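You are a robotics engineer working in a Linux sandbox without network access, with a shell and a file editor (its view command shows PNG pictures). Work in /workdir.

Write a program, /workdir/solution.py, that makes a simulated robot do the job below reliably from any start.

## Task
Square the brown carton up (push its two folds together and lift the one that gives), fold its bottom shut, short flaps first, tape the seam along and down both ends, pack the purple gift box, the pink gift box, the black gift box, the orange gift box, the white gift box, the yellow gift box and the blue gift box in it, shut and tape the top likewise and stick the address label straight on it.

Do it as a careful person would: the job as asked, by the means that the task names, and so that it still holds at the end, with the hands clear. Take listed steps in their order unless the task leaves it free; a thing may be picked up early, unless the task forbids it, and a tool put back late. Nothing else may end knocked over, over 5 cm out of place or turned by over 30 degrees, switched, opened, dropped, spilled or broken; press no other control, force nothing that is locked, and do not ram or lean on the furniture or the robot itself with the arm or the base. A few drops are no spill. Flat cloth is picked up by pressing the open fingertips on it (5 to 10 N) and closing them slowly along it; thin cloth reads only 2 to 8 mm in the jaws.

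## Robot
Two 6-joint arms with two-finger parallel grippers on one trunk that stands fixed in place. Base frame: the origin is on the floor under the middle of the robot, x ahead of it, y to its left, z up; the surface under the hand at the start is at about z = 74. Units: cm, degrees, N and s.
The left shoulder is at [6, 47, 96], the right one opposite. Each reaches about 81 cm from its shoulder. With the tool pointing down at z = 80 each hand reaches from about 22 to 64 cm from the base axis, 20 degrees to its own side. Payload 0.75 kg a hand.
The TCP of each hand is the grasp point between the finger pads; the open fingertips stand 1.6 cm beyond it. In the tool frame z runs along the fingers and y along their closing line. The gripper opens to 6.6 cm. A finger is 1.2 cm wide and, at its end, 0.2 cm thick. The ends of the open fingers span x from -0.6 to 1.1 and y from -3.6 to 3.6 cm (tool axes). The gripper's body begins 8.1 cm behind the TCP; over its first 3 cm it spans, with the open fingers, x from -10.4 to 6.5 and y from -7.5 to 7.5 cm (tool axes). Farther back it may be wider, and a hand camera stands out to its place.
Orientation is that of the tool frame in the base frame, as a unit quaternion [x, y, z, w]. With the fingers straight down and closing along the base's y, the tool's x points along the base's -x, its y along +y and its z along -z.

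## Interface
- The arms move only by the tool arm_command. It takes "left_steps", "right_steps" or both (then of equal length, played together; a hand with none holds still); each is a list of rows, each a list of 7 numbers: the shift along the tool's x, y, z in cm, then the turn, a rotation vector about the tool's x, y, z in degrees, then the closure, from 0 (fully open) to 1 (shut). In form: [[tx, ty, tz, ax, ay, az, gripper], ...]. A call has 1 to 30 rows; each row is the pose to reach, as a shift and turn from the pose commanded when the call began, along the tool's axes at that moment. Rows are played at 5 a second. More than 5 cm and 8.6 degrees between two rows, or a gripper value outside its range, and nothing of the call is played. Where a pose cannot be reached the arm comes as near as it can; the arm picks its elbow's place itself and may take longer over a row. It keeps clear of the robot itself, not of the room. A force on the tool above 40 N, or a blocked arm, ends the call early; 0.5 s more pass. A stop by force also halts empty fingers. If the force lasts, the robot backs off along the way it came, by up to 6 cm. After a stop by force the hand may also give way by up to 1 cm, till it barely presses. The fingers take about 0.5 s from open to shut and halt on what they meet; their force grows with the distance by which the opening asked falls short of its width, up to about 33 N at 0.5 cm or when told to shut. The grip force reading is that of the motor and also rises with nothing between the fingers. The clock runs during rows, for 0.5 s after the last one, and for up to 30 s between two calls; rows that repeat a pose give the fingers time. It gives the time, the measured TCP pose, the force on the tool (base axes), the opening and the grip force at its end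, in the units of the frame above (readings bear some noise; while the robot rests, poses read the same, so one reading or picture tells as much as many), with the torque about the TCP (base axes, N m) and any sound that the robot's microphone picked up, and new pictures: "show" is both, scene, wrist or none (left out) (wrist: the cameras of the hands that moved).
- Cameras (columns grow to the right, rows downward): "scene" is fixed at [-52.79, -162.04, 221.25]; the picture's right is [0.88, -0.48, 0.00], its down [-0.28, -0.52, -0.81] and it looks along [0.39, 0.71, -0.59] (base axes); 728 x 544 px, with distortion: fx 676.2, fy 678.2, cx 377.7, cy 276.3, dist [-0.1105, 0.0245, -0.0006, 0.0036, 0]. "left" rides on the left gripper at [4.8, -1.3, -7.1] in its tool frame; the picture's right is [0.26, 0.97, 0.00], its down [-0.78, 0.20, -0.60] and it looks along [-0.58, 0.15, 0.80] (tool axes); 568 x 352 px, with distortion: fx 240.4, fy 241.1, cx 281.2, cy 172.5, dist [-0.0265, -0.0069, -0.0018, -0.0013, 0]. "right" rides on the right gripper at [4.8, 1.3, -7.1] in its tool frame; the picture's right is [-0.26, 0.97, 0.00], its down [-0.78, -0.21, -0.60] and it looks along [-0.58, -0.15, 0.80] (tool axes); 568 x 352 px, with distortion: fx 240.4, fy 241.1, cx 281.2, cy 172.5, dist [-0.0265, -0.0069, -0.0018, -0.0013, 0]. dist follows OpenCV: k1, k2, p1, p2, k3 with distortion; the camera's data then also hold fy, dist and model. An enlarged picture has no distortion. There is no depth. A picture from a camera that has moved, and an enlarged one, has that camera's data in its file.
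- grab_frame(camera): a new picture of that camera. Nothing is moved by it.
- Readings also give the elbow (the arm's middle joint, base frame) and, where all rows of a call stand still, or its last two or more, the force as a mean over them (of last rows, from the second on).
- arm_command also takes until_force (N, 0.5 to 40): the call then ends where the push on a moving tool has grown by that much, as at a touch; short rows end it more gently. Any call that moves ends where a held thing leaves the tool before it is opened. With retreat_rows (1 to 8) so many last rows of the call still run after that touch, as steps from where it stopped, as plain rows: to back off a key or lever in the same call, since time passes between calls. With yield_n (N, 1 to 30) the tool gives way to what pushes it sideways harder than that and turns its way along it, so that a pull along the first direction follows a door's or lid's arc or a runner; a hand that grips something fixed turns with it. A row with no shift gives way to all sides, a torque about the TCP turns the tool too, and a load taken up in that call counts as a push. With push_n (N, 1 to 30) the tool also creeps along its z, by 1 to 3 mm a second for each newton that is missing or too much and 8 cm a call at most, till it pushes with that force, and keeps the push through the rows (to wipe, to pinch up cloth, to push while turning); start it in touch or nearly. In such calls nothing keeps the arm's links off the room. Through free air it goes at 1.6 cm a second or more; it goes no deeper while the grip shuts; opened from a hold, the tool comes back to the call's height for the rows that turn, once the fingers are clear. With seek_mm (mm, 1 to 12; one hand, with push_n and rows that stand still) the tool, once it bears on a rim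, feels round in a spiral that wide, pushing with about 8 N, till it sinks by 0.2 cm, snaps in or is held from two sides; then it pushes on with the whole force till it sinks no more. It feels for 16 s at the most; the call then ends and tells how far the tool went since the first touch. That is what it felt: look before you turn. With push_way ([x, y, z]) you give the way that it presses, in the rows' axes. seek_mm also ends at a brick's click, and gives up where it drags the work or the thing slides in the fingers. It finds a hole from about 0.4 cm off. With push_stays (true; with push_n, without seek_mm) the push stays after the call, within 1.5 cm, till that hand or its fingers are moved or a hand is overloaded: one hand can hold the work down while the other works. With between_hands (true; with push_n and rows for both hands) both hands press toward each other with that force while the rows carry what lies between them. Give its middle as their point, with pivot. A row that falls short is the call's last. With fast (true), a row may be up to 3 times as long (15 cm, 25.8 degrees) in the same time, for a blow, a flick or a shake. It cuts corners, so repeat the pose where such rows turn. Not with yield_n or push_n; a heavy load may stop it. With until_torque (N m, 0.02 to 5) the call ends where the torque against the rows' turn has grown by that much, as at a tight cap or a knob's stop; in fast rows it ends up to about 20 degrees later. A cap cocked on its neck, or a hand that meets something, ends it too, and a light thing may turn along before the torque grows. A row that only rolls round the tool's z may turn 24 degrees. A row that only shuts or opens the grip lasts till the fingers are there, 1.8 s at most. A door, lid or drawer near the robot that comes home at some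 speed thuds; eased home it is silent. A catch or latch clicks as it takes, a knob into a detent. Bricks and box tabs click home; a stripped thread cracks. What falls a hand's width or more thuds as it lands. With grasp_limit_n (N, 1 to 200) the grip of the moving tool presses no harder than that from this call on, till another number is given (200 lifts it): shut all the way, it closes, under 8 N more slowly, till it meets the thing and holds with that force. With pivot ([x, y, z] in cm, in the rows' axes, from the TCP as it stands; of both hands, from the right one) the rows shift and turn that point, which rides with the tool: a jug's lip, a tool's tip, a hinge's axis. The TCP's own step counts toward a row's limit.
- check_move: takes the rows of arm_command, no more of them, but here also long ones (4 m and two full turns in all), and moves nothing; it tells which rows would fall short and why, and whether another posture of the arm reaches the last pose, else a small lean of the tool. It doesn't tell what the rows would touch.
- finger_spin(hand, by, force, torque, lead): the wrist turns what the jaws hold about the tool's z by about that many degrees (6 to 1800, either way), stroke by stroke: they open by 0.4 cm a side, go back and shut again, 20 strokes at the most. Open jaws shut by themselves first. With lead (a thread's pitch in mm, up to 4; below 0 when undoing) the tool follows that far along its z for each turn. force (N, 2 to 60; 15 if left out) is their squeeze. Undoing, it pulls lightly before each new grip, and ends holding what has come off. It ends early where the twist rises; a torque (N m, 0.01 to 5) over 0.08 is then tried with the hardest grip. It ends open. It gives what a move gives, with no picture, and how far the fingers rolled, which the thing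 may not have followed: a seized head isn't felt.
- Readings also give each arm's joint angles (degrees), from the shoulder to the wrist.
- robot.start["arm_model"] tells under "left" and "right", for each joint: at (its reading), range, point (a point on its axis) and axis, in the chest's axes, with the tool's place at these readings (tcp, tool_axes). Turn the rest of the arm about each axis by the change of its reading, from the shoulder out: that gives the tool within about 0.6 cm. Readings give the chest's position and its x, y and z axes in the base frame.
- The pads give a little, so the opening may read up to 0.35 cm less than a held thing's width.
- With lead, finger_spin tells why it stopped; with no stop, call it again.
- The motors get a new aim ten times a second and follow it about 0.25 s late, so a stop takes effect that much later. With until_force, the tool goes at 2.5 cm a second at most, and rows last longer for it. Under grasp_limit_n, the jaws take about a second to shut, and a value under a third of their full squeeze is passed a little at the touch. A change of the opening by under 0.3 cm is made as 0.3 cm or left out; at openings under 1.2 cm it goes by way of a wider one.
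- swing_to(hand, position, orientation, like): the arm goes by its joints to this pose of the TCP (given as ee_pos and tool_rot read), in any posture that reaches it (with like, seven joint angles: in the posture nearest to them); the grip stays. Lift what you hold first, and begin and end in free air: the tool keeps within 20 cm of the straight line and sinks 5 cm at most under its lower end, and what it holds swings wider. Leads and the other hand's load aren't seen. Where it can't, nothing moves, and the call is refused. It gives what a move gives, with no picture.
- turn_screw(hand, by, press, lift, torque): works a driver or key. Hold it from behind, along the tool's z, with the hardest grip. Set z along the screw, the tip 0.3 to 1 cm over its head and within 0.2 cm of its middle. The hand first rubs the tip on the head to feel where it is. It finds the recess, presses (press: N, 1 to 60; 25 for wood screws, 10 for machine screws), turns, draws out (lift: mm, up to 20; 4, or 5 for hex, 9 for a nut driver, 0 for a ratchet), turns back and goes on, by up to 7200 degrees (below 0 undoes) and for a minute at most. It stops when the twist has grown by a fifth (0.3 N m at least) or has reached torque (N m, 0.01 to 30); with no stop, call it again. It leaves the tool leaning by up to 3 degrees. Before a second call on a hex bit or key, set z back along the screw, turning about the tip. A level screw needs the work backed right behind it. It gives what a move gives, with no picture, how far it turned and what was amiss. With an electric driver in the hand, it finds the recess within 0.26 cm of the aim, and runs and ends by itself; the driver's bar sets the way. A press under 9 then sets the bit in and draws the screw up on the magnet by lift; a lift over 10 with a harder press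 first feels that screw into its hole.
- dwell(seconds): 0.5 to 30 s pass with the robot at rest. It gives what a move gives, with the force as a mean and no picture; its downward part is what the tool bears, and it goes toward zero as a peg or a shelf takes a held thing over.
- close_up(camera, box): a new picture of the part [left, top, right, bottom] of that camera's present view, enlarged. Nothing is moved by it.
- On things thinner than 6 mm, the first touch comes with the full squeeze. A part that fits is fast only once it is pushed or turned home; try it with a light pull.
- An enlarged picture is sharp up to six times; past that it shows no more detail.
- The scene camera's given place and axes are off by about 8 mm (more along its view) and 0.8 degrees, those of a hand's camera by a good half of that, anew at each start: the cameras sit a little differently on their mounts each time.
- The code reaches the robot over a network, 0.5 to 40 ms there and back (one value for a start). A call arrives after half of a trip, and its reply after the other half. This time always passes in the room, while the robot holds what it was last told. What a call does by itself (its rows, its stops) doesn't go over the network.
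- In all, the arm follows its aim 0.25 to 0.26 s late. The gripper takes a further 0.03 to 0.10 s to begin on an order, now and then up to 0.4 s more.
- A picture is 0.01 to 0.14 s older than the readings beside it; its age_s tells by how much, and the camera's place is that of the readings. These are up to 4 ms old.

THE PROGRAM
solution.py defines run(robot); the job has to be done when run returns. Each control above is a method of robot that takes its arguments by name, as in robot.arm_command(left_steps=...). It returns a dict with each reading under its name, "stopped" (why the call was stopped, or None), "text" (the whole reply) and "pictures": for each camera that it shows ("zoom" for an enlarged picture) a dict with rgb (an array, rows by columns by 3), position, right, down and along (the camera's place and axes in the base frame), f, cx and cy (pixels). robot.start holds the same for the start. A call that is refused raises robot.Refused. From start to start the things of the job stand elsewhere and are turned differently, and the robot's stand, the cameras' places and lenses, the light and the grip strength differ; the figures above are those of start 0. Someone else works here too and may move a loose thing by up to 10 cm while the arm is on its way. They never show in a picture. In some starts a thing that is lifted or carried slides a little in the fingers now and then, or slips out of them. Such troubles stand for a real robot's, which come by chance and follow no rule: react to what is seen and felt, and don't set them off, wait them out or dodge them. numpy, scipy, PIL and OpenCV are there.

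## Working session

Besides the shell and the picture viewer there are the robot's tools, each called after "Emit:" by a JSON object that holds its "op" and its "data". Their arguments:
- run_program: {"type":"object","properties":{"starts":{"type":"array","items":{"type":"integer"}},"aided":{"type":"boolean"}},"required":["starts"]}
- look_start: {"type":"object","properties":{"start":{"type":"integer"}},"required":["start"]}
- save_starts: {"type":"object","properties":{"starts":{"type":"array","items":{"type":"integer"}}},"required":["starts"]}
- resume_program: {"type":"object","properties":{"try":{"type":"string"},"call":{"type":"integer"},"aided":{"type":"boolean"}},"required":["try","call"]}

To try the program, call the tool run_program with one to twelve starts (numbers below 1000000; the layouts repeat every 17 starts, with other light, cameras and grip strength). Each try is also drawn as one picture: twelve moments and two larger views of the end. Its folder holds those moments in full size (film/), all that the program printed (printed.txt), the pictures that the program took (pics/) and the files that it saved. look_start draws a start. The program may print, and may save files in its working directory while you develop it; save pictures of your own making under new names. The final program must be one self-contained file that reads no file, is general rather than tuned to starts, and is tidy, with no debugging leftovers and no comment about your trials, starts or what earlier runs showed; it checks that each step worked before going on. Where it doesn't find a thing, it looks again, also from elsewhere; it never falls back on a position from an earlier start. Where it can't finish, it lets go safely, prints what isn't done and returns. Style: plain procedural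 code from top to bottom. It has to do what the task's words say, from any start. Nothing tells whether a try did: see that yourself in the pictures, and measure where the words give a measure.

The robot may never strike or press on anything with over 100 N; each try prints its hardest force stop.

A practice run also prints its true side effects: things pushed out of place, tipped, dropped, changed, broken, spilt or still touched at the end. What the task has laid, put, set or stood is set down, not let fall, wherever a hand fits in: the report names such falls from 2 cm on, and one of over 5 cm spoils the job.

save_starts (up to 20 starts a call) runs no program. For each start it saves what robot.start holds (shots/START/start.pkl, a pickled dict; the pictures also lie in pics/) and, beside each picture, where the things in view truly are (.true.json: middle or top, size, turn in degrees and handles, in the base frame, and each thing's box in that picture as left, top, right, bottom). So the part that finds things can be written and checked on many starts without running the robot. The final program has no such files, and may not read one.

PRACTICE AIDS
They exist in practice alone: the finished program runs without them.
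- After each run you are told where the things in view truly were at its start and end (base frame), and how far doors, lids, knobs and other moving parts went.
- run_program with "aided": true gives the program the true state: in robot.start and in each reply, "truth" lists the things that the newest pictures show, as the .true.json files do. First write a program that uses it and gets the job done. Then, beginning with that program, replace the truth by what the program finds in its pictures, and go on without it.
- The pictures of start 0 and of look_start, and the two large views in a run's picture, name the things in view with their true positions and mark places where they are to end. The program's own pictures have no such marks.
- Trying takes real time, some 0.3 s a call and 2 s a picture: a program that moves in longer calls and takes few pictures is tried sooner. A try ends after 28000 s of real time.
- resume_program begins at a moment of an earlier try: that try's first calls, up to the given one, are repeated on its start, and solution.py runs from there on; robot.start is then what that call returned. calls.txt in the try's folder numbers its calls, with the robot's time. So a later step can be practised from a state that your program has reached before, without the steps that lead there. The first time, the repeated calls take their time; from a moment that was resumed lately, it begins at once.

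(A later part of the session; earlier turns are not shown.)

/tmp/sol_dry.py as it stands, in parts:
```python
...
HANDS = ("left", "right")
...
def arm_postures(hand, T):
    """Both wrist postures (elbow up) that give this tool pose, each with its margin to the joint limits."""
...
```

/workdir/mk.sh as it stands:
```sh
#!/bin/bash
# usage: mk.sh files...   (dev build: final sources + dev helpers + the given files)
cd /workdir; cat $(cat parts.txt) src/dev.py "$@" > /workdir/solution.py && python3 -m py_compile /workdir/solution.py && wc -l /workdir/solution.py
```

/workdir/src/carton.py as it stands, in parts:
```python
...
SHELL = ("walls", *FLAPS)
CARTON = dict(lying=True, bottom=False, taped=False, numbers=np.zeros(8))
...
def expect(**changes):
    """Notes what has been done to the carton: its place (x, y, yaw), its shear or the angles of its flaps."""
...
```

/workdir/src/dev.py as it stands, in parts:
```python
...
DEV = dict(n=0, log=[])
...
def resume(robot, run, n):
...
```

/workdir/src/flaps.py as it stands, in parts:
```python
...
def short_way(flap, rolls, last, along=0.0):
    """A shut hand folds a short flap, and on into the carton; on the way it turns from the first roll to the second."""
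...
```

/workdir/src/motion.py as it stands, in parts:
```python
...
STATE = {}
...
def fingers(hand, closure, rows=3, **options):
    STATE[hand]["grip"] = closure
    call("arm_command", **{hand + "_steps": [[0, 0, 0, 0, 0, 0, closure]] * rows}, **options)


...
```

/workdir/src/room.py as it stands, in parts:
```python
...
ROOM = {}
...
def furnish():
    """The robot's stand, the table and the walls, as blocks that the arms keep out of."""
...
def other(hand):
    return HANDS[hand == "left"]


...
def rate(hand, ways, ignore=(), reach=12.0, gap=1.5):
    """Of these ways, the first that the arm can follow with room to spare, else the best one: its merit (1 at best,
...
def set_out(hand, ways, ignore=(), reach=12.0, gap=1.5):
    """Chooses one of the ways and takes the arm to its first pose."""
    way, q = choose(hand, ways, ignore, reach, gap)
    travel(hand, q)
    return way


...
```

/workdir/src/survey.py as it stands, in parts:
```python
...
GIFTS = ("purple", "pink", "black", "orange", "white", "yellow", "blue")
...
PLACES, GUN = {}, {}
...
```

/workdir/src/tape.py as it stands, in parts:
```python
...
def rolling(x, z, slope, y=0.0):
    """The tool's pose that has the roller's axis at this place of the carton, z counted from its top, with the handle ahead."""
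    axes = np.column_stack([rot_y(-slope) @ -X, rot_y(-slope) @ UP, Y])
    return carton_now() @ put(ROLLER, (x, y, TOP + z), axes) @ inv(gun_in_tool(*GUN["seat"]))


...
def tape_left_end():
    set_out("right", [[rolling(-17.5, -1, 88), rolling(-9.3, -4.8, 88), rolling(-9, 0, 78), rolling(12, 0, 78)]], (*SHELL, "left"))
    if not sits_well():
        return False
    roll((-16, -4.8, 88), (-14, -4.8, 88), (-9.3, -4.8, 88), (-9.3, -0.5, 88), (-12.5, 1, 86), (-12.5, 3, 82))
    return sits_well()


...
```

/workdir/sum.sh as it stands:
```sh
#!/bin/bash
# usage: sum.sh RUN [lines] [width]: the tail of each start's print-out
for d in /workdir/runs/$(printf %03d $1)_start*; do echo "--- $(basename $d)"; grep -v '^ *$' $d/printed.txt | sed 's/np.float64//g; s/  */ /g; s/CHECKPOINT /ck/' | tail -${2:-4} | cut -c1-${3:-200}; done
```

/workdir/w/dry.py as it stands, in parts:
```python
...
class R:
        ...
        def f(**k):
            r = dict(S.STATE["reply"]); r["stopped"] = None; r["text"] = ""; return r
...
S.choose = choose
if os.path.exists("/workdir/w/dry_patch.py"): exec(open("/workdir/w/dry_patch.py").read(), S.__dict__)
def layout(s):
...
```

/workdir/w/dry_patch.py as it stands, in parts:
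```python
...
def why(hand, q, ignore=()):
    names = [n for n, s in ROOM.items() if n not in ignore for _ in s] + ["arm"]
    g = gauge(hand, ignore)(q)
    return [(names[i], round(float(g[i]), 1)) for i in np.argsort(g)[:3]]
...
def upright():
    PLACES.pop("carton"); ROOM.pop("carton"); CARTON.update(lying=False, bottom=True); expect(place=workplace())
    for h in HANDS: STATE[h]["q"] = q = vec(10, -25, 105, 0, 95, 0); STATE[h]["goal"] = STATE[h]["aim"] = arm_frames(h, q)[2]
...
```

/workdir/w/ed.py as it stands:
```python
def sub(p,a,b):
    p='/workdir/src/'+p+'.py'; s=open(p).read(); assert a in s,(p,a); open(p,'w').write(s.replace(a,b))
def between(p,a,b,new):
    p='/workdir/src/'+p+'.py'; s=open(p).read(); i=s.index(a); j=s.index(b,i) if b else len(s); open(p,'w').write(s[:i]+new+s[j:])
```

Emit:
{"op": "run_program", "data": {"starts": [5,8,10,12,13,14,15,16], "aided": true}}

```text
start 5: the program ran to its end; ended at 973 s after 577 calls; force stops 0; side effects: none; picture: runs/109_start5/film.png
truly, at the start (base frame, cm): purple gift box middle [26.6, 20.2, 75.9], turned -87.0 degrees; brown carton inside top [35.2, 2.5, 82.8], turned -90.0 degrees; pink gift box middle [24.4, 28.7, 75.9], turned 148.0 degrees; black gift box middle [58.2, 0.0, 75.9], turned -158.0 degrees; orange gift box middle [38.0, 39.8, 75.9], turned -177.0 degrees; white gift box middle [43.0, -51.0, 75.9], turned -14.0 degrees; yellow gift box middle [32.4, -56.6, 75.9], turned 162.0 degrees; blue gift box middle [55.4, -55.3, 75.9], turned 118.0 degrees; address label middle [51.2, 26.0, 81.5], turned -90.0 degrees; brown carton left bottom flap middle [30.7, 6.0, 74.9], turned to 0.0 degrees (shut 90.0, open 0.0); brown carton left wall middle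 [39.7, 6.0, 74.9], turned to 2.0 degrees (shut 90.0, open 0.0); brown carton front bottom flap middle [30.3, 2.5, 74.2], turned to 0.0 degrees (shut 90.0, open 0.0); brown carton left top flap middle [48.7, 6.0, 74.9], turned to 0.0 degrees (shut 90.0, open 0.0); brown carton front top flap middle [49.1, 2.5, 74.2], turned to 0.0 degrees (shut 90.0, open 0.0); brown carton back bottom flap middle [30.3, -14.5, 75.2], turned to 0.0 degrees (shut 90.0, open 0.0); brown carton back wall middle [39.7, -14.5, 75.2], turned to 178.0 degrees (shut 90.0, open 0.0)
truly, at the end (base frame, cm): brown carton middle [43.6, 4.4, 79.2], turned -48.0 degrees; address label middle [40.3, 0.5, 84.5], turned -136.0 degrees; brown carton left top flap middle [32.2, 4.3, 83.9], turned to 89.9 degrees (shut 90.0, open 0.0); brown carton left wall middle [29.2, 7.3, 79.2], turned to 87.7 degrees (shut 90.0, open 0.0); label feeder middle [53.8, 26.0, 77.7], turned -90.0 degrees; brown carton front top flap middle [40.4, 1.5, 84.3], turned to 90.2 degrees (shut 90.0, open 0.0); red tape gun middle [42.2, -37.3, 76.9], turned 3.0 degrees; brown carton back wall middle [31.1, -7.7, 79.2], turned to 92.3 degrees (shut 90.0, open 0.0); brown carton back top flap middle [34.3, -4.8, 84.3], turned to 90.2 degrees (shut 90.0, open 0.0); brown carton right top flap middle [42.6, -7.7, 82.9], turned to 103.6 degrees (shut 90.0, open 0.0); brown carton right wall middle [45.5, -10.7, 79.2], turned to 87.7 degrees (shut 90.0, open 0.0); brown carton back bottom flap middle [34.3, -4.8, 74.2], turned to 90.0 degrees (shut 90.0, open 0.0); red spring middle [31.7, -67.0, 75.0], turned -90.0 degrees; tall bronze bearing middle [41.2, -67.0, 75.3], turned -90.0 degrees
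truly, parts that move: brown carton left bottom flap turns from 90 (shut) to 0 (open) degrees: 0 at the start, 0 to 162.2 on the way, 89.7 at the end; brown carton left wall turns from 90 (shut) to 0 (open) degrees: 2 at the start, 2 to 135 on the way, 87.7 at the end; brown carton front bottom flap turns from 90 (shut) to 0 (open) degrees: 0 at the start, -1.5 to 90.6 on the way, 90 at the end; brown carton left top flap turns from 90 (shut) to 0 (open) degrees: 0 at the start, 0 to 100 on the way, 89.9 at the end; brown carton front top flap turns from 90 (shut) to 0 (open) degrees: 0 at the start, -76.8 to 90.3 on the way, 90.2 at the end; brown carton back bottom flap turns from 90 (shut) to 0 (open) degrees: 0 at the start, -5 to 90.6 on the way, 90 at the end; brown carton back wall turns from 90 (shut) to 0 (open) degrees: 178 at the start, 45 to 178 on the way, 92.3 at the end; brown carton back top flap turns from 90 (shut) to 0 (open) degrees: 0 at the start, -81.4 to 90.6 on the way, 90.2 at the end

start 8: the program ran to its end; ended at 975 s after 574 calls; force stops 0; side effects: none; picture: runs/109_start8/film.png
truly, at the start (base frame, cm): brown carton middle [39.2, 2.4, 74.2], turned -80.0 degrees; purple gift box middle [31.1, 24.6, 75.9], turned 59.0 degrees; brown carton inside top [34.8, 1.6, 82.8], turned -80.0 degrees; pink gift box middle [30.6, 40.3, 75.9], turned 74.0 degrees; black gift box middle [39.9, 22.8, 75.9], turned 163.0 degrees; orange gift box middle [41.1, 42.6, 75.9], turned 170.0 degrees; white gift box middle [44.6, -48.5, 75.9], turned -71.0 degrees; yellow gift box middle [40.5, -56.2, 75.9], turned 9.0 degrees; blue gift box middle [73.1, -49.1, 75.9], turned -163.0 degrees; address label middle [65.3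, 25.1, 81.5], turned -71.0 degrees; brown carton back bottom flap middle [32.8, -15.9, 75.2], turned to 0.0 degrees (shut 90.0, open 0.0); brown carton back wall middle [42.1, -14.4, 75.2], turned to 178.0 degrees (shut 90.0, open 0.0); brown carton front bottom flap middle [30.0, 0.8, 74.2], turned to 0.0 degrees (shut 90.0, open 0.0); brown carton left wall middle [38.7, 5.8, 74.9], turned to 2.0 degrees (shut 90.0, open 0.0); brown carton left bottom flap middle [29.8, 4.3, 74.9], turned to 0.0 degrees (shut 90.0, open 0.0); brown carton left top flap middle [47.5, 7.3, 74.9], turned to 0.0 degrees (shut 90.0, open 0.0)
truly, at the end (base frame, cm): brown carton middle [44.4, 3.1, 79.2], turned -51.0 degrees; address label middle [40.9, -0.6, 84.5], turned -140.0 degrees; brown carton left top flap middle [33.0, 3.7, 83.9], turned to 90.0 degrees (shut 90.0, open 0.0); brown carton left wall middle [30.2, 6.9, 79.2], turned to 87.7 degrees (shut 90.0, open 0.0); brown carton front top flap middle [41.0, 0.4, 84.3], turned to 90.2 degrees (shut 90.0, open 0.0); brown carton back top flap middle [34.6, -5.6, 84.3], turned to 90.2 degrees (shut 90.0, open 0.0); brown carton back wall middle [31.2, -8.3, 79.2], turned to 92.3 degrees (shut 90.0, open 0.0); red tape gun middle [47.9, -33.4, 76.9], turned 9.0 degrees; brown carton right top flap middle [42.7, -8.9, 82.9], turned to 103.2 degrees (shut 90.0, open 0.0); brown carton right wall middle [45.4, -12.1, 79.2], turned to 87.7 degrees (shut 90.0, open 0.0); label feeder middle [67.8, 25.9, 77.7], turned -71.0 degrees; red spring middle [36.7, -67.0, 75.0], turned -90.0 degrees
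truly, parts that move: brown carton back bottom flap turns from 90 (shut) to 0 (open) degrees: 0 at the start, -4 to 90.6 on the way, 90 at the end; brown carton back wall turns from 90 (shut) to 0 (open) degrees: 178 at the start, 45 to 178 on the way, 92.3 at the end; brown carton front bottom flap turns from 90 (shut) to 0 (open) degrees: 0 at the start, -1.5 to 90.6 on the way, 90 at the end; brown carton left wall turns from 90 (shut) to 0 (open) degrees: 2 at the start, 2 to 135 on the way, 87.7 at the end; brown carton left bottom flap turns from 90 (shut) to 0 (open) degrees: 0 at the start, 0 to 162.5 on the way, 89.7 at the end; brown carton left top flap turns from 90 (shut) to 0 (open) degrees: 0 at the start, 0 to 100.1 on the way, 90 at the end; brown carton back top flap turns from 90 (shut) to 0 (open) degrees: 0 at the start, -83.4 to 90.6 on the way, 90.2 at the end; brown carton front top flap turns from 90 (shut) to 0 (open) degrees: 0 at the start, -79.1 to 90.3 on the way, 90.2 at the end

start 10: the program ran to its end; ended at 1065 s after 636 calls; force stops 0; side effects: none; picture: runs/109_start10/film.png
truly, at the start (base frame, cm): brown carton middle [37.5, 1.4, 74.2], turned -74.0 degrees; purple gift box middle [40.8, 28.7, 75.9], turned 134.0 degrees; brown carton inside top [33.2, 0.2, 82.8], turned -74.0 degrees; pink gift box middle [32.0, 34.3, 75.9], turned -99.0 degrees; black gift box middle [33.2, 18.8, 75.9], turned -52.0 degrees; orange gift box middle [61.1, 5.8, 75.9], turned 130.0 degrees; white gift box middle [69.2, -52.4, 75.9], turned -145.0 degrees; yellow gift box middle [52.1, -52.7, 75.9], turned -158.0 degrees; blue gift box middle [73.2, -38.5, 75.9], turned 94.0 degrees; address label middle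 [59.4, 27.7, 81.5], turned -77.0 degrees; red tape gun middle [43.3, -33.9, 76.9], turned -6.0 degrees; brown carton right wall middle [43.2, -18.3, 74.5], turned to 2.0 degrees (shut 90.0, open 0.0); brown carton back wall middle [42.2, -14.9, 75.2], turned to 178.0 degrees (shut 90.0, open 0.0); brown carton right bottom flap middle [34.6, -20.8, 74.5], turned to -0.0 degrees (shut 90.0, open 0.0); brown carton back bottom flap middle [33.2, -17.5, 75.2], turned to 0.0 degrees (shut 90.0, open 0.0); brown carton right top flap middle [51.8, -15.7, 74.5], turned to -0.0 degrees (shut 90.0, open 0.0)
truly, at the end (base frame, cm): brown carton middle [44.4, 3.8, 79.2], turned -48.0 degrees; address label middle [41.2, 0.0, 84.5], turned -138.0 degrees; brown carton left top flap middle [33.0, 3.7, 83.9], turned to 90.0 degrees (shut 90.0, open 0.0); brown carton left wall middle [30.0, 6.7, 79.2], turned to 87.7 degrees (shut 90.0, open 0.0); brown carton front top flap middle [41.2, 0.9, 84.3], turned to 90.2 degrees (shut 90.0, open 0.0); red tape gun middle [44.6, -33.7, 76.9], turned -4.0 degrees; brown carton back wall middle [32.0, -8.4, 79.2], turned to 92.3 degrees (shut 90.0, open 0.0); brown carton back top flap middle [35.2, -5.5, 84.3], turned to 90.2 degrees (shut 90.0, open 0.0); label feeder middle [61.9, 28.3, 77.7], turned -77.0 degrees; brown carton right top flap middle [43.4, -8.3, 82.9], turned to 103.1 degrees (shut 90.0, open 0.0); brown carton right wall middle [46.3, -11.3, 79.2], turned to 87.7 degrees (shut 90.0, open 0.0); brown carton back bottom flap middle [35.2, -5.5, 74.2], turned to 90.0 degrees (shut 90.0, open 0.0); red spring middle [36.7, -67.0, 75.0], turned -90.0 degrees
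truly, parts that move: brown carton right wall turns from 90 (shut) to 0 (open) degrees: 2 at the start, 2 to 135 on the way, 87.7 at the end; brown carton back wall turns from 90 (shut) to 0 (open) degrees: 178 at the start, 45 to 178 on the way, 92.3 at the end; brown carton right bottom flap turns from 90 (shut) to 0 (open) degrees: -0 at the start, -0 to 162.9 on the way, 89.7 at the end; brown carton back bottom flap turns from 90 (shut) to 0 (open) degrees: 0 at the start, -5.1 to 90.6 on the way, 90 at the end; brown carton right top flap turns from 90 (shut) to 0 (open) degrees: -0 at the start, -0 to 169.6 on the way, 103.1 at the end; brown carton left top flap turns from 90 (shut) to 0 (open) degrees: 0 at the start, 0 to 100 on the way, 90 at the end; brown carton left wall turns from 90 (shut) to 0 (open) degrees: 2 at the start, 2 to 135 on the way, 87.7 at the end; brown carton left bottom flap turns from 90 (shut) to 0 (open) degrees: 0 at the start, 0 to 162.3 on the way, 89.7 at the end

start 12: the program ran to its end; ended at 289 s after 159 calls; force stops 1, the hardest at 40 N; side effects: none; picture: runs/109_start12/film.png
truly, at the start (base frame, cm): purple gift box middle [25.7, 24.2, 75.9], turned -144.0 degrees; brown carton inside top [30.2, 7.5, 82.8], turned -90.0 degrees; pink gift box middle [43.5, 41.7, 75.9], turned -77.0 degrees; black gift box middle [54.0, 21.2, 75.9], turned 89.0 degrees; orange gift box middle [27.3, 44.6, 75.9], turned -160.0 degrees; white gift box middle [28.1, -44.1, 75.9], turned -8.0 degrees; yellow gift box middle [57.5, -46.8, 75.9], turned -39.0 degrees; blue gift box middle [34.7, -53.6, 75.9], turned -169.0 degrees; address label middle [46.2, 31.0, 81.5], turned -90.0 degrees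; brown carton back wall middle [34.7, -9.5, 75.2], turned to 178.0 degrees (shut 90.0, open 0.0); brown carton back bottom flap middle [25.3, -9.5, 75.2], turned to 0.0 degrees (shut 90.0, open 0.0); brown carton back top flap middle [44.1, -9.5, 75.2], turned to 0.0 degrees (shut 90.0, open 0.0); brown carton left wall middle [34.7, 11.0, 74.9], turned to 2.0 degrees (shut 90.0, open 0.0); brown carton left bottom flap middle [25.7, 11.0, 74.9], turned to 0.0 degrees (shut 90.0, open 0.0); brown carton front bottom flap middle [25.3, 7.5, 74.2], turned to 0.0 degrees (shut 90.0, open 0.0); red tape gun middle [35.6, -32.6, 76.9], turned 2.0 degrees
truly, at the end (base frame, cm): brown carton middle [28.7, -6.5, 87.6], turned -53.0 degrees; purple gift box middle [36.1, 51.8, 75.9], turned -171.0 degrees; pink gift box middle [43.5, 41.7, 75.9], turned -77.0 degrees; black gift box middle [54.0, 21.2, 75.9], turned 89.0 degrees; orange gift box middle [27.3, 44.6, 75.9], turned -160.0 degrees; white gift box middle [28.1, -44.1, 75.9], turned -8.0 degrees; yellow gift box middle [57.5, -46.8, 75.9], turned -39.0 degrees; blue gift box middle [34.7, -53.6, 75.9], turned -169.0 degrees; address label middle [46.2, 31.0, 81.5], turned -90.0 degrees; brown carton right bottom flap middle [40.8, -7.7, 91.7], turned to 98.2 degrees (shut 90.0, open 0.0); brown carton right wall middle [43.2, -11.2, 87.6], turned to 87.7 degrees (shut 90.0, open 0.0); brown carton front bottom flap middle [31.5, -4.4, 95.3], turned to 53.5 degrees (shut 90.0, open 0.0); red tape gun middle [36.8, -32.5, 76.9], turned 2.0 degrees; brown carton right top flap middle [43.2, -11.2, 78.7], turned to 0.0 degrees (shut 90.0, open 0.0); brown carton back bottom flap middle [40.2, 1.4, 95.3], turned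 to 53.0 degrees (shut 90.0, open 0.0); brown carton front top flap middle [28.8, -6.4, 78.3], turned to 1.2 degrees (shut 90.0, open 0.0)
truly, parts that move: brown carton back wall turns from 90 (shut) to 0 (open) degrees: 178 at the start, 45 to 178 on the way, 92.2 at the end; brown carton back bottom flap turns from 90 (shut) to 0 (open) degrees: 0 at the start, -4.6 to 90.6 on the way, 53 at the end; brown carton back top flap turns from 90 (shut) to 0 (open) degrees: 0 at the start, 0 to 0 on the way, 0 at the end; brown carton left wall turns from 90 (shut) to 0 (open) degrees: 2 at the start, 2 to 135 on the way, 87.7 at the end; brown carton left bottom flap turns from 90 (shut) to 0 (open) degrees: 0 at the start, 0 to 162.7 on the way, 98.1 at the end; brown carton front bottom flap turns from 90 (shut) to 0 (open) degrees: 0 at the start, -1.5 to 90.6 on the way, 53.5 at the end; brown carton front top flap turns from 90 (shut) to 0 (open) degrees: 0 at the start, 0 to 1.2 on the way, 1.2 at the end; brown carton left top flap turns from 90 (shut) to 0 (open) degrees: 0 at the start, 0 to 0 on the way, -0 at the end

start 13: the program ran to its end; ended at 1041 s after 614 calls; force stops 0; side effects: none; picture: runs/109_start13/film.png
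truly, at the start (base frame, cm): brown carton middle [35.3, 12.4, 74.2], turned -95.0 degrees; purple gift box middle [32.6, 39.8, 75.9], turned -39.0 degrees; brown carton inside top [30.8, 12.8, 82.8], turned -95.0 degrees; pink gift box middle [49.6, 48.6, 75.9], turned 112.0 degrees; black gift box middle [41.4, 31.1, 75.9], turned -146.0 degrees; orange gift box middle [26.4, 31.0, 75.9], turned -63.0 degrees; white gift box middle [37.0, -37.5, 75.9], turned 162.0 degrees; yellow gift box middle [53.9, -1.4, 75.9], turned -42.0 degrees; blue gift box middle [61.2, -40.1, 75.9], turned -97.0 degrees; address label middle [54.3, 33.0, 81.5], turned -81.0 degrees; brown carton back wall middle [33.9, -4.5, 75.2], turned to 178.0 degrees (shut 90.0, open 0.0); brown carton back top flap middle [43.3, -5.3, 75.2], turned to 0.0 degrees (shut 90.0, open 0.0); brown carton back bottom flap middle [24.6, -3.7, 75.2], turned to 0.0 degrees (shut 90.0, open 0.0); label feeder middle [56.8, 33.4, 77.7], turned -81.0 degrees; brown carton left wall middle [35.6, 15.9, 74.9], turned to 2.0 degrees (shut 90.0, open 0.0); red tape gun middle [39.9, -24.3, 76.9], turned -6.0 degrees
truly, at the end (base frame, cm): brown carton middle [44.3, 4.1, 79.2], turned -51.0 degrees; address label middle [40.6, 0.5, 84.5], turned -142.0 degrees; brown carton left top flap middle [32.9, 4.6, 83.9], turned to 89.9 degrees (shut 90.0, open 0.0); brown carton left wall middle [30.1, 7.9, 79.2], turned to 87.7 degrees (shut 90.0, open 0.0); brown carton front top flap middle [40.9, 1.4, 84.3], turned to 90.2 degrees (shut 90.0, open 0.0); red tape gun middle [41.3, -24.4, 76.9], turned -6.0 degrees; label feeder middle [56.9, 33.4, 77.7], turned -81.0 degrees; brown carton back wall middle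 [31.1, -7.3, 79.2], turned to 92.3 degrees (shut 90.0, open 0.0); brown carton back top flap middle [34.5, -4.6, 84.3], turned to 90.2 degrees (shut 90.0, open 0.0); brown carton right top flap middle [42.6, -7.9, 83.0], turned to 102.5 degrees (shut 90.0, open 0.0); red spring middle [31.7, -57.0, 75.0], turned -90.0 degrees; brown carton right wall middle [45.3, -11.1, 79.2], turned to 87.7 degrees (shut 90.0, open 0.0); tall bronze bearing middle [41.2, -57.0, 75.3], turned -90.0 degrees; red spring middle [31.7, -62.2, 75.0], turned -20.0 degrees; low brass bearing middle [41.2, -63.0, 74.8], turned -87.0 degrees; red spring middle [31.7, -67.4, 75.0], turned 50.0 degrees
truly, parts that move: brown carton back wall turns from 90 (shut) to 0 (open) degrees: 178 at the start, 45 to 178 on the way, 92.3 at the end; brown carton back top flap turns from 90 (shut) to 0 (open) degrees: 0 at the start, -80.2 to 90.6 on the way, 90.2 at the end; brown carton back bottom flap turns from 90 (shut) to 0 (open) degrees: 0 at the start, -4.4 to 90.6 on the way, 90 at the end; brown carton left wall turns from 90 (shut) to 0 (open) degrees: 2 at the start, 2 to 135 on the way, 87.7 at the end; brown carton front top flap turns from 90 (shut) to 0 (open) degrees: 0 at the start, -78 to 90.3 on the way, 90.2 at the end; brown carton left top flap turns from 90 (shut) to 0 (open) degrees: 0 at the start, 0 to 100.1 on the way, 89.9 at the end; brown carton left bottom flap turns from 90 (shut) to 0 (open) degrees: 0 at the start, 0 to 162.2 on the way, 89.7 at the end; brown carton front bottom flap turns from 90 (shut) to 0 (open) degrees: 0 at the start, -1.5 to 90.6 on the way, 90 at the end

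start 14: the program ran to its end; ended at 951 s after 574 calls; force stops 0; side effects: none; picture: runs/109_start14/film.png
truly, at the start (base frame, cm): brown carton middle [45.9, 2.7, 74.2], turned -89.0 degrees; purple gift box middle [57.8, 40.5, 75.9], turned -136.0 degrees; brown carton inside top [41.4, 2.6, 82.8], turned -89.0 degrees; pink gift box middle [43.4, 30.6, 75.9], turned -79.0 degrees; black gift box middle [35.3, 38.9, 75.9], turned 1.0 degrees; orange gift box middle [43.5, 44.0, 75.9], turned 94.0 degrees; white gift box middle [33.1, -46.1, 75.9], turned 173.0 degrees; yellow gift box middle [46.2, -47.7, 75.9], turned 86.0 degrees; blue gift box middle [57.9, -45.5, 75.9], turned 121.0 degrees; address label middle [62.5, 25.3, 81.5], turned -79.0 degrees; brown carton left bottom flap middle [36.9, 6.1, 74.9], turned to 0.0 degrees (shut 90.0, open 0.0); brown carton back bottom flap middle [36.8, -14.4, 75.2], turned to 0.0 degrees (shut 90.0, open 0.0); brown carton left wall middle [45.9, 6.2, 74.9], turned to 2.0 degrees (shut 90.0, open 0.0); brown carton right bottom flap middle [37.2, -17.9, 74.5], turned to -0.0 degrees (shut 90.0, open 0.0); brown carton front bottom flap middle [36.5, 2.5, 74.2], turned to 0.0 degrees (shut 90.0, open 0.0); brown carton back wall middle [46.2, -14.3, 75.2], turned to 178.0 degrees (shut 90.0, open 0.0)
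truly, at the end (base frame, cm): brown carton middle [43.1, 2.3, 79.2], turned -50.0 degrees; address label middle [39.9, -1.1, 84.5], turned -139.0 degrees; brown carton left top flap middle [31.8, 2.6, 83.9], turned to 89.9 degrees (shut 90.0, open 0.0); brown carton left wall middle [28.9, 5.8, 79.2], turned to 87.7 degrees (shut 90.0, open 0.0); brown carton front top flap middle [39.8, -0.4, 84.3], turned to 90.2 degrees (shut 90.0, open 0.0); red spring middle [36.7, -62.0, 75.0], turned -90.0 degrees; red tape gun middle [48.3, -33.4, 76.9], turned -3.0 degrees; tall bronze bearing middle [46.2, -62.0, 75.3], turned -90.0 degrees; brown carton back top flap middle [33.6, -6.5, 84.3], turned to 90.2 degrees (shut 90.0, open 0.0); red spring middle [36.7, -67.2, 75.0], turned -20.0 degrees; label feeder middle [65.1, 25.8, 77.7], turned -79.0 degrees; brown carton right top flap middle [41.7, -9.7, 82.9], turned to 103.0 degrees (shut 90.0, open 0.0); red spring middle [36.7, -72.4, 75.0], turned 50.0 degrees; low brass bearing middle [46.2, -68.0, 74.8], turned -87.0 degrees; brown carton back wall middle [30.3, -9.3, 79.2], turned to 92.3 degrees (shut 90.0, open 0.0); brown carton right wall middle [44.5, -12.8, 79.2], turned to 87.7 degrees (shut 90.0, open 0.0)
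truly, parts that move: brown carton left bottom flap turns from 90 (shut) to 0 (open) degrees: 0 at the start, 0 to 162.3 on the way, 89.7 at the end; brown carton back bottom flap turns from 90 (shut) to 0 (open) degrees: 0 at the start, -4.1 to 90.6 on the way, 90 at the end; brown carton left wall turns from 90 (shut) to 0 (open) degrees: 2 at the start, 2 to 135 on the way, 87.7 at the end; brown carton right bottom flap turns from 90 (shut) to 0 (open) degrees: -0 at the start, -0 to 162.7 on the way, 89.7 at the end; brown carton front bottom flap turns from 90 (shut) to 0 (open) degrees: 0 at the start, -1.5 to 90.6 on the way, 90 at the end; brown carton back wall turns from 90 (shut) to 0 (open) degrees: 178 at the start, 45 to 178 on the way, 92.3 at the end; brown carton left top flap turns from 90 (shut) to 0 (open) degrees: 0 at the start, 0 to 100.1 on the way, 89.9 at the end; brown carton front top flap turns from 90 (shut) to 0 (open) degrees: 0 at the start, -79.5 to 90.3 on the way, 90.2 at the end

start 15: the program ran to its end; ended at 1072 s after 631 calls; force stops 0; side effects: none; picture: runs/109_start15/film.png
truly, at the start (base frame, cm): purple gift box middle [44.2, 43.7, 75.9], turned 147.0 degrees; brown carton inside top [36.7, 9.8, 82.8], turned -62.0 degrees; pink gift box middle [31.4, 39.9, 75.9], turned -76.0 degrees; black gift box middle [35.4, 30.9, 75.9], turned 38.0 degrees; orange gift box middle [43.5, 31.7, 75.9], turned -176.0 degrees; white gift box middle [56.0, -49.5, 75.9], turned 161.0 degrees; yellow gift box middle [36.6, -50.0, 75.9], turned 69.0 degrees; blue gift box middle [75.6, -32.7, 75.9], turned -15.0 degrees; address label middle [61.0, 25.5, 81.5], turned -52.0 degrees; brown carton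 left bottom flap middle [31.1, 10.8, 74.9], turned to 0.0 degrees (shut 90.0, open 0.0); brown carton left wall middle [39.0, 14.9, 74.9], turned to 2.0 degrees (shut 90.0, open 0.0); brown carton front bottom flap middle [32.3, 7.5, 74.2], turned to 0.0 degrees (shut 90.0, open 0.0); brown carton left top flap middle [47.0, 19.1, 74.9], turned to 0.0 degrees (shut 90.0, open 0.0); brown carton back bottom flap middle [40.2, -7.6, 75.2], turned to 0.0 degrees (shut 90.0, open 0.0); brown carton front top flap middle [49.0, 16.2, 74.2], turned to 0.0 degrees (shut 90.0, open 0.0); brown carton right bottom flap middle [42.2, -10.5, 74.5], turned to -0.0 degrees (shut 90.0, open 0.0)
truly, at the end (base frame, cm): brown carton middle [44.2, 3.7, 79.2], turned -49.0 degrees; address label middle [41.0, 0.3, 84.5], turned -135.0 degrees; brown carton left top flap middle [32.8, 3.7, 83.9], turned to 89.9 degrees (shut 90.0, open 0.0); brown carton left wall middle [29.8, 6.8, 79.2], turned to 87.8 degrees (shut 90.0, open 0.0); brown carton front top flap middle [40.9, 0.8, 84.3], turned to 90.2 degrees (shut 90.0, open 0.0); brown carton back wall middle [31.6, -8.3, 79.2], turned to 92.2 degrees (shut 90.0, open 0.0); brown carton back top flap middle [34.8, -5.4, 84.3], turned to 90.2 degrees (shut 90.0, open 0.0); red tape gun middle [46.5, -31.1, 76.9], turned -21.0 degrees; brown carton right top flap middle [43.0, -8.4, 83.2], turned to 100.1 degrees (shut 90.0, open 0.0); label feeder middle [63.1, 27.1, 77.7], turned -52.0 degrees; brown carton right wall middle [45.9, -11.4, 79.2], turned to 87.8 degrees (shut 90.0, open 0.0); brown carton back bottom flap middle [34.8, -5.4, 74.2], turned to 90.0 degrees (shut 90.0, open 0.0); red spring middle [36.7, -62.0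, 75.0], turned -90.0 degrees; tall bronze bearing middle [46.2, -62.0, 75.3], turned -90.0 degrees; red spring middle [36.7, -67.2, 75.0], turned -20.0 degrees
truly, parts that move: brown carton left bottom flap turns from 90 (shut) to 0 (open) degrees: 0 at the start, 0 to 162.2 on the way, 89.7 at the end; brown carton left wall turns from 90 (shut) to 0 (open) degrees: 2 at the start, 2 to 135 on the way, 87.8 at the end; brown carton front bottom flap turns from 90 (shut) to 0 (open) degrees: 0 at the start, -1.5 to 90.6 on the way, 90 at the end; brown carton left top flap turns from 90 (shut) to 0 (open) degrees: 0 at the start, 0 to 100.2 on the way, 89.9 at the end; brown carton back bottom flap turns from 90 (shut) to 0 (open) degrees: 0 at the start, -3.1 to 90.6 on the way, 90 at the end; brown carton front top flap turns from 90 (shut) to 0 (open) degrees: 0 at the start, -79.7 to 90.3 on the way, 90.2 at the end; brown carton right bottom flap turns from 90 (shut) to 0 (open) degrees: -0 at the start, -0 to 162.9 on the way, 89.7 at the end; brown carton back wall turns from 90 (shut) to 0 (open) degrees: 178 at the start, 45 to 178 on the way, 92.2 at the end

start 16: the program ran to its end; ended at 1042 s after 611 calls; force stops 1, the hardest at 40 N; side effects: none; picture: runs/109_start16/film.png
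truly, at the start (base frame, cm): brown carton middle [41.7, 14.0, 74.2], turned -99.0 degrees; purple gift box middle [33.8, 35.4, 75.9], turned 133.0 degrees; brown carton inside top [37.3, 14.7, 82.8], turned -99.0 degrees; pink gift box middle [23.8, 7.2, 75.9], turned -96.0 degrees; black gift box middle [44.5, 51.4, 75.9], turned -22.0 degrees; orange gift box middle [29.4, 48.3, 75.9], turned -25.0 degrees; white gift box middle [72.1, -32.1, 75.9], turned 28.0 degrees; yellow gift box middle [51.0, -40.5, 75.9], turned 69.0 degrees; blue gift box middle [61.6, -37.9, 75.9], turned 155.0 degrees; address label middle [62.4, 30.8, 81.5], turned -97.0 degrees; brown carton left bottom flap middle [33.4, 18.9, 74.9], turned to 0.0 degrees (shut 90.0, open 0.0); brown carton left wall middle [42.3, 17.5, 74.9], turned to 2.0 degrees (shut 90.0, open 0.0); brown carton front bottom flap middle [32.5, 15.5, 74.2], turned to 0.0 degrees (shut 90.0, open 0.0); brown carton back bottom flap middle [29.7, -1.2, 75.2], turned to 0.0 degrees (shut 90.0, open 0.0); brown carton right bottom flap middle [29.5, -4.8, 74.5], turned to -0.0 degrees (shut 90.0, open 0.0); brown carton back wall middle [39.0, -2.8, 75.2], turned to 178.0 degrees (shut 90.0, open 0.0)
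truly, at the end (base frame, cm): brown carton middle [42.4, 2.4, 79.2], turned -51.0 degrees; address label middle [39.2, -1.1, 84.5], turned -137.0 degrees; brown carton left top flap middle [31.0, 2.8, 83.9], turned to 89.9 degrees (shut 90.0, open 0.0); red tape gun middle [39.3, -23.9, 76.9], turned 0.0 degrees; brown carton left wall middle [28.1, 6.0, 79.2], turned to 87.7 degrees (shut 90.0, open 0.0); brown carton front top flap middle [39.0, -0.4, 84.3], turned to 90.2 degrees (shut 90.0, open 0.0); brown carton back top flap middle [32.7, -6.4, 84.3], turned to 90.2 degrees (shut 90.0, open 0.0); brown carton back wall middle [29.3, -9.1, 79.2], turned to 92.3 degrees (shut 90.0, open 0.0); brown carton right top flap middle [40.8, -9.6, 83.0], turned to 102.6 degrees (shut 90.0, open 0.0); brown carton right wall middle [43.6, -12.8, 79.2], turned to 87.7 degrees (shut 90.0, open 0.0); red spring middle [31.7, -57.0, 75.0], turned -90.0 degrees; label feeder middle [65.0, 30.5, 77.7], turned -97.0 degrees; brown carton back bottom flap middle [32.7, -6.4, 74.2], turned to 90.0 degrees (shut 90.0, open 0.0); tall bronze bearing middle [41.2, -57.0, 75.3], turned -90.0 degrees; red spring middle [31.7, -62.2, 75.0], turned -20.0 degrees; low brass bearing middle [41.2, -63.0, 74.8], turned -87.0 degrees
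truly, parts that move: brown carton left bottom flap turns from 90 (shut) to 0 (open) degrees: 0 at the start, 0 to 162.1 on the way, 89.7 at the end; brown carton left wall turns from 90 (shut) to 0 (open) degrees: 2 at the start, 2 to 135 on the way, 87.7 at the end; brown carton front bottom flap turns from 90 (shut) to 0 (open) degrees: 0 at the start, -1.5 to 90.6 on the way, 90 at the end; brown carton back bottom flap turns from 90 (shut) to 0 (open) degrees: 0 at the start, -4.8 to 90.6 on the way, 90 at the end; brown carton right bottom flap turns from 90 (shut) to 0 (open) degrees: -0 at the start, -0 to 163.1 on the way, 89.7 at the end; brown carton back wall turns from 90 (shut) to 0 (open) degrees: 178 at the start, 45 to 178 on the way, 92.3 at the end; brown carton left top flap turns from 90 (shut) to 0 (open) degrees: 0 at the start, 0 to 100.2 on the way, 89.9 at the end; brown carton front top flap turns from 90 (shut) to 0 (open) degrees: 0 at the start, -80 to 90.3 on the way, 90.2 at the end
```

```bash
cd /workdir; ./sum.sh 109 3 160; grep -v '^ *$' runs/109_start12/printed.txt | cut -c1-170 | tail -22; for s in 5 8 10 13 14 15 16; do echo $s $(grep -c '^gun' runs/109_start$s/printed.txt) $(grep '^tape' runs/109_start$s/printed.txt | wc -l) $(grep -E '^(stopped|LOST|While)' runs/109_start$s/printed.txt | cut -c1-100); done
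```

```text
--- 109_start10
lies [-0. -0.1 -0.4 5.3] 0.55
== 11 stick_label t=1056 ck627
ALL DONE
--- 109_start12
TROUBLE 145 the right hand cannot get there ['whole', 'tape_shut', 'tape_seam', 'tape_left_end', 'set_out', 'choose']
ck145
gun [139.4 1.1 1. -0.5 0.6] 0.2 0.73
--- 109_start13
lies [-0. 0.2 -0.4 0.8] 0.44
== 11 stick_label t=1033 ck603
ALL DONE
--- 109_start14
lies [ 0. -0.4 1.3 4.7] 0.47
== 11 stick_label t=943 ck564
ALL DONE
--- 109_start15
lies [ 0.1 -0.4 3.2 5.2] 0.52
== 11 stick_label t=1063 ck621
ALL DONE
--- 109_start16
lies [ 0. -0.2 3.4 4.8] 0.54
== 11 stick_label t=1033 ck601
ALL DONE
--- 109_start5
lies [0.2 0.1 2.1 6. ] 0.54
== 11 stick_label t=965 ck566
ALL DONE
--- 109_start8
lies [ 1.9 0.1 1. -0.1] 0.5
== 11 stick_label t=967 ck564
ALL DONE
CHECKPOINT 42
   vs truth: fee -0.1 0.1 0; gun -0.2 -0.0 -0; pur -0.3 0.1 0; pin -0.2 0.1 0; bla -0.2 0.2 1; ora -0.3 0.1 0; whi -0.3 -0.1 0; yel -0.1 -0.1 -0; blu -0.3 -0.2 0
== 0 lay_ready t=107 CHECKPOINT 63
stopped: stopped in row 8 (left hand): the force on the tool changed by as much as was asked; the commanded pose now lies on the row's line, as far along as the tool got
stopped: stopped in row 14 (right hand): the force on the tool changed by as much as was asked; the commanded pose now lies on the row's line, as far along as the tool go
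stopped: stopped in row 2 (right hand): the force on the tool passed its limit at 40 N (the readings are from after the stop); the commanded pose is now the measured one
inspect [ 33.4   2.7 -95.8  -3.5  -0.4  -0.1   1.1  -2.6] [np.float64(0.6), np.float64(0.41), np.float64(0.25), np.float64(0.22)]
== 1 square t=164 CHECKPOINT 94
inspect [ 36.   -1.7 -50.4   0.6   1.5  -0.8   0.9  -1.1] [np.float64(0.53), np.float64(0.16)]
== 2 stand_up t=195 CHECKPOINT 110
inspect [ 35.9  -1.7 -52.1   2.1  -1.2  -1.6 108.1 109.5] [np.float64(0.69)]
== 3 crease_short_flaps t=227 CHECKPOINT 124
== 4 fold_long_flaps t=250 CHECKPOINT 133
gun [139.5   1.1   0.9  -0.5   0.5] 0.2 0.71
TROUBLE 145 the right hand cannot get there ['whole', 'tape_shut', 'tape_seam', 'tape_left_end', 'set_out', 'choose']
CHECKPOINT 145
gun [139.4   1.1   1.   -0.5   0.6] 0.2 0.73
5 10 8 stopped: stopped in row 8 (left hand): the force on the tool changed by as much as was asked; the co stopped: stopped in row 14 (right hand): the force on the tool changed by as much as was asked; the
8 10 4 stopped: stopped in row 8 (left hand): the force on the tool changed by as much as was asked; the co stopped: stopped in row 14 (right hand): the force on the tool changed by as much as was asked; the
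10 10 4 stopped: stopped in row 8 (left hand): the force on the tool changed by as much as was asked; the co stopped: stopped in row 14 (right hand): the force on the tool changed by as much as was asked; the stopped: out of reach
13 10 6 stopped: stopped in row 8 (left hand): the force on the tool changed by as much as was asked; the co stopped: stopped in row 14 (right hand): the force on the tool changed by as much as was asked; the stopped: stopped in row 8 (left hand): the force on the tool changed by as much as was asked; the co
14 10 4 stopped: stopped in row 8 (left hand): the force on the tool changed by as much as was asked; the co stopped: stopped in row 14 (right hand): the force on the tool changed by as much as was asked; the
15 10 4 stopped: stopped in row 8 (left hand): the force on the tool changed by as much as was asked; the co
16 10 6 stopped: stopped in row 8 (left hand): the force on the tool changed by as much as was asked; the co stopped: stopped in row 14 (right hand): the force on the tool changed by as much as was asked; the stopped: stopped in row 8 (left hand): the force on the tool changed by as much as was asked; the co stopped: stopped in row 2 (right hand): the force on the tool passed its limit at 40 N (the readings
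```

```bash
cd /workdir; cat > /tmp/s3.py <<'EOF'
DEV["start"] = "12"; ROOM.clear(); PLACES.clear(); resume(STATE["robot"], 109, 145); furnish(); expect()
print(CARTON["numbers"].round(1), GUN["seat"].round(1))
for p in ((-17.5, -1, 88), (-16, -4.8, 88), (-9.3, -4.8, 88), (-9.3, -0.5, 88), (-9, 0, 78), (12, 0, 78)):
    print(p, [(q.round().astype(int).tolist(), round(m), why("right", q, (*SHELL, "left"))[:2]) for q, m in arm_postures("right", rolling(*p)) if m > -30])
EOF
OMP_NUM_THREADS=1 python3 -u w/dry.py 'exec(open("/tmp/s3.py").read())' 12 | tr -d "'"
```

```text
start 12 [ 35.9  -1.7 -52.1   2.1  90.   90.  108.1 109.5] [139.5   1.1   0.9  -0.5   0.5]
(-17.5, -1, 88) []
(-16, -4.8, 88) [([83, 34, 43, -35, 67, 49], 22, [(stand, 4.7), (arm, 7.5)]), ([83, 34, 43, 145, -67, -131], 22, [(stand, 4.7), (arm, 7.5)])]
(-9.3, -4.8, 88) [([77, 21, 63, -34, 57, 49], 42, [(arm, 7.5), (stand, 8.6)]), ([77, 21, 63, 146, -57, -131], 29, [(arm, 7.5), (stand, 8.6)])]
(-9.3, -0.5, 88) [([77, 23, 52, -31, 65, 43], 31, [(arm, 7.5), (stand, 10.3)]), ([77, 23, 52, 149, -65, -137], 26, [(arm, 7.5), (stand, 10.3)])]
(-9, 0, 78) [([70, 14, 66, -21, 54, 43], 44, [(arm, 7.5), (stand, 10.7)]), ([70, 14, 66, 159, -54, -137], 16, [(arm, 7.5), (stand, 10.7)])]
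(12, 0, 78) [([40, 1, 83, 7, 46, 5], 62, [(arm, 7.5), (table, 16.1)]), ([40, 1, 83, -173, -46, -175], 0, [(arm, 7.5), (table, 16.1)])]
ok 145 calls 0s
```

```bash
cd /workdir; cat > /tmp/p3.py <<'EOF'
import sys; sys.path.insert(0,'/workdir/w')
from ed import *
sub('tape', '''    set_out("right", [[rolling(-17.5, -1, 88), rolling(-9.3, -4.8, 88), rolling(-9, 0, 78), rolling(12, 0, 78)]], (*SHELL, "left"))
''', '''    stroke = [rolling(-16, -4.8, 88), rolling(-9.3, -4.8, 88), rolling(-9, 0, 78), rolling(12, 0, 78)]
    set_out("right", [[rolling(x, z, 88)] + stroke for x, z in ((-17.5, -1), (-17, -3), (-16, -4.5))], (*SHELL, "left"))
''')
EOF
python3 /tmp/p3.py; ./mk.sh; cat > /tmp/scanb.py <<'EOF'
upright(); GUN["home"] = PLACES["gun"]; CARTON["bottom"] = False
DEV["tell"] = -9
q0 = {h: dict(STATE[h]) for h in HANDS}
for n in GIFTS: PLACES.pop(n); ROOM.pop(n)
room0 = dict(ROOM); places0 = dict(PLACES)
for yaw in YAWS:
  for x in (35, 37, 39):
    out = []
    for y in (-6, -4.5, -3, -1.5, 0):
        res = ""
        for droop in (135, 151):
            for h in HANDS: STATE[h] = dict(q0[h])
            ROOM.clear(); ROOM.update(room0); PLACES.clear(); PLACES.update(places0); CARTON.update(taped=False, lying=False, bottom=False); DEV["droop"] = droop
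            expect(place=(x, y, yaw), near=0, far=0, lefthand=0, righthand=0)
            import io, contextlib
            try:
                with contextlib.redirect_stdout(io.StringIO()):
                    for step in ("crease_short_flaps", "fold_long_flaps", "tape_shut", "tip_over")[:4 if droop == 135 else 3]: globals()[step]()
                res += " ok"
            except Trouble as e:
                import traceback; res += " " + [f.name for f in traceback.extract_tb(e.__traceback__) if f.name not in ("set_out", "choose", "set_out_both", "move", "plan_rows", "next_row", "roll", "travel", "route")][-1][:13]
        out.append(res)
    print("\n", yaw, x, "|".join(out), end="")
EOF
(OMP_NUM_THREADS=1 timeout 570 python3 -u w/dry.py 'YAWS=(-56,-50); exec(open("/tmp/scanb.py").read())' 2 > /tmp/a.txt 2>&1 & OMP_NUM_THREADS=1 timeout 570 python3 -u w/dry.py 'YAWS=(-44,-47); exec(open("/tmp/scanb.py").read())' 2 > /tmp/b.txt 2>&1; wait); cat /tmp/a.txt /tmp/b.txt | cut -c1-300
```

```text
2430 /workdir/solution.py
start 2 
 -56 35  ok ok| tape_seam tape_seam| ok ok| tape_left_end ok| tape_left_end ok
 -56 37  ok ok| ok ok| tape_seam tape_seam| tape_left_end tape_seam| tape_left_end ok
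 -56 39  tape_seam tape_seam| tape_seam tape_seam| ok ok| tape_left_end ok| tape_left_end tape_seam
 -50 35  ok ok| ok ok| ok ok| ok ok| ok ok
 -50 37  tape_seam tape_seam| ok ok| ok ok| ok ok| tape_left_end ok
 -50 39  ok ok| ok ok| tape_seam tape_seam| crease_short_ crease_short_| crease_short_ crease_short_ok 2933 calls 325s
start 2 
 -44 35  ok ok| ok ok| ok ok| ok ok| crease_short_ crease_short_
 -44 37  ok ok| crease_short_ crease_short_| crease_short_ crease_short_| crease_short_ crease_short_| crease_short_ crease_short_
 -44 39  crease_short_ crease_short_| crease_short_ crease_short_| crease_short_ crease_short_| crease_short_ crease_short_| crease_short_ crease_short_
 -47 35  ok ok| ok ok| ok ok| ok ok| ok ok
 -47 37  ok ok| ok ok| ok ok| ok ok| crease_short_ crease_short_
 -47 39  ok ok| crease_short_ crease_short_| crease_short_ crease_short_| crease_short_ crease_short_| crease_short_ crease_short_ok 2015 calls 261s
```

```bash
cd /workdir; cat > /tmp/s4.py <<'EOF'
upright(); GUN["home"] = PLACES["gun"]; CARTON["bottom"] = False
DEV["tell"] = -9
q0 = {h: dict(STATE[h]) for h in HANDS}
for n in GIFTS: PLACES.pop(n); ROOM.pop(n)
room0 = dict(ROOM); places0 = dict(PLACES)
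def reset(x, y, yaw, droop=143):
    for h in HANDS: STATE[h] = dict(q0[h])
    ROOM.clear(); ROOM.update(room0); PLACES.clear(); PLACES.update(places0); CARTON.update(taped=False, lying=False, bottom=False); DEV["droop"] = droop
    expect(place=(x, y, yaw), near=0, far=0, lefthand=0, righthand=0)
for p in ((35, -4.5, -56), (37, -6, -50), (39, -3, -50), (37, -3, -56), (37, -1.5, -56, 135), (37, 0, -50, 135)):
    reset(*p)
    try:
        for step in ("crease_short_flaps", "fold_long_flaps", "tape_shut"): globals()[step]()
    except Trouble as e:
        import traceback; print(p, e, [f.name for f in traceback.extract_tb(e.__traceback__)][1:])
for p in ((37, -3, -50), (37, -3, -44), (39, -1.5, -50), (37, 0, -47), (39, 0, -44)):
    reset(*p); fingers("right", 1); fingers("left", 1)
    print(p, [[round(float(rate(h, [short_way(h + "hand", rolls, 170, along) for rolls in ((0, -58), (-180, -122))], (*SHELL, other(h)))[0]), 1) for along in (0, -2, -4)] for h in HANDS])
EOF
OMP_NUM_THREADS=1 python3 -u w/dry.py 'exec(open("/tmp/s4.py").read())' 2 | tr -d "'" | cut -c1-250
```

```text
start 2 (35, -4.5, -56) the left hand cannot reach [49. -1. 99.] [tape_shut, tape_seam, move, move, plan_rows, next_row]
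(37, -6, -50) the left hand cannot reach [50. -1. 99.] [tape_shut, tape_seam, move, move, plan_rows, next_row]
(39, -3, -50) the left hand cannot reach [52.  2. 99.] [tape_shut, tape_seam, move, move, plan_rows, next_row]
(37, -3, -56) the left hand cannot reach [51.  0. 99.] [tape_shut, tape_seam, move, move, plan_rows, next_row]
(37, -1.5, -56, 135) the right hand cannot get there [tape_shut, tape_seam, tape_left_end, set_out, choose]
(37, 0, -50, 135) the right hand cannot reach [ 28.  11. 117.] [tape_shut, tape_seam, tape_left_end, roll, move, move, plan_rows, next_row]
(37, -3, -50) [[1.0, 1.0, 1.0], [1.0, 1.0, 1.0]]
(37, -3, -44) [[1.0, 1.0, 1.0], [-9.0, 0.7, 1.0]]
(39, -1.5, -50) [[1.0, 1.0, 1.0], [-9.0, 1.0, 1.0]]
(37, 0, -47) [[1.0, 1.0, 1.0], [-9.0, 0.7, 1.0]]
(39, 0, -44) [[1.0, 1.0, 1.0], [-9.0, -9.0, -0.4]]
ok 211 calls 20s
```

```bash
cd /workdir; for r in runs/106_start* runs/109_start*; do echo $(basename $r) $(grep -v '^ *$' $r/printed.txt | awk '/^inspect/{last=$0; if(!first)first=$0} /^== /{ if($3=="stand_up"||$3=="crease_short_flaps"){s=first; gsub(/inspect *\[ */,"",s); split(s,a," "); printf "%s: %s %s %s | ", substr($3,1,2), a[1],a[2],a[3]} first=""}'); done; grep -n -B3 -A2 "out of reach" runs/109_start10/printed.txt | cut -c1-150
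```

```text
106_start0 st: 36.5 -2.1 -48.8 | cr: 36.6 -2. -49. | st: 36.7 -2.9 -50.1 |
106_start11 st: 36.6 -2.3 -50.3 | cr: 36.5 -2.2 -50.7 | st: 36.7 -3. -49.8 |
106_start2 st: 37.3 -2.8 -49. | cr: 37.3 -2.7 -49. | st: 37.1 -3.2 -49.3 |
106_start3 st: 36.6 -2.1 -50.1 | cr: 36.6 -1.9 -51. | st: 37.1 -2.9 -50.4 |
106_start4 st: 37.3 -2.3 -50.3 | cr: 37.2 -2.1 -51.4 | st: 38. -3.3 -50.6 |
106_start5 st: 37.7 -2.5 -49.4 | cr: 37.8 -2.3 -50.5 |
106_start6 st: 36.8 -3.5 -49.7 | cr: 36.9 -3. -51.2 | st: 37. -2.9 -50. |
106_start7 st: 35.8 -1.6 -51.1 | cr: 35.7 -1.4 -52.2 | st: 36.8 -3.1 -50.9 |
109_start10 st: 35.9 -1.3 -49.4 | cr: 37.2 -3. -50. | st: 37. -2.9 -49.7 |
109_start12 st: 36. -1.7 -50.4 | cr: 35.9 -1.7 -52.1 |
109_start13 st: 37.2 -2.3 -49.7 | cr: 37.3 -2.2 -50.5 | st: 37.1 -2.8 -50.4 |
109_start14 st: 36.1 -2.1 -50. | cr: 36. -2.1 -51.8 | st: 36.8 -3.1 -50.5 |
109_start15 st: 36.3 -2.4 -49.3 | cr: 36. -2.3 -51. | st: 36.9 -3. -50.2 |
109_start16 st: 35.4 -0.9 -49.7 | cr: 37. -3.3 -50.7 | st: 36.7 -3.1 -50.3 |
109_start5 st: 37.1 -2.2 -49.6 | cr: 37.2 -2.1 -50.6 | st: 37.1 -3.2 -49.5 |
109_start8 st: 36.4 -2.3 -50.1 | cr: 36.3 -2.1 -50.2 | st: 37. -3.1 -50.1 |
45-inspect [ 36.7  -2.7 -49.4  -2.9 -44.  -41.3  -0.   -0.8] [np.float64(0.65)]
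46-== 8 pack_all t=779 CHECKPOINT 466
47-glance [ 36.8  -2.3 -47.5  -2.6 -44.4 -42.2  99.8 104.4] 0.83
48:stopped: out of reach
49-== 9 fold_top_flaps t=864 CHECKPOINT 496
50-gun [143.1   1.    1.3  -0.5  -0. ] 0.2 0.72
```

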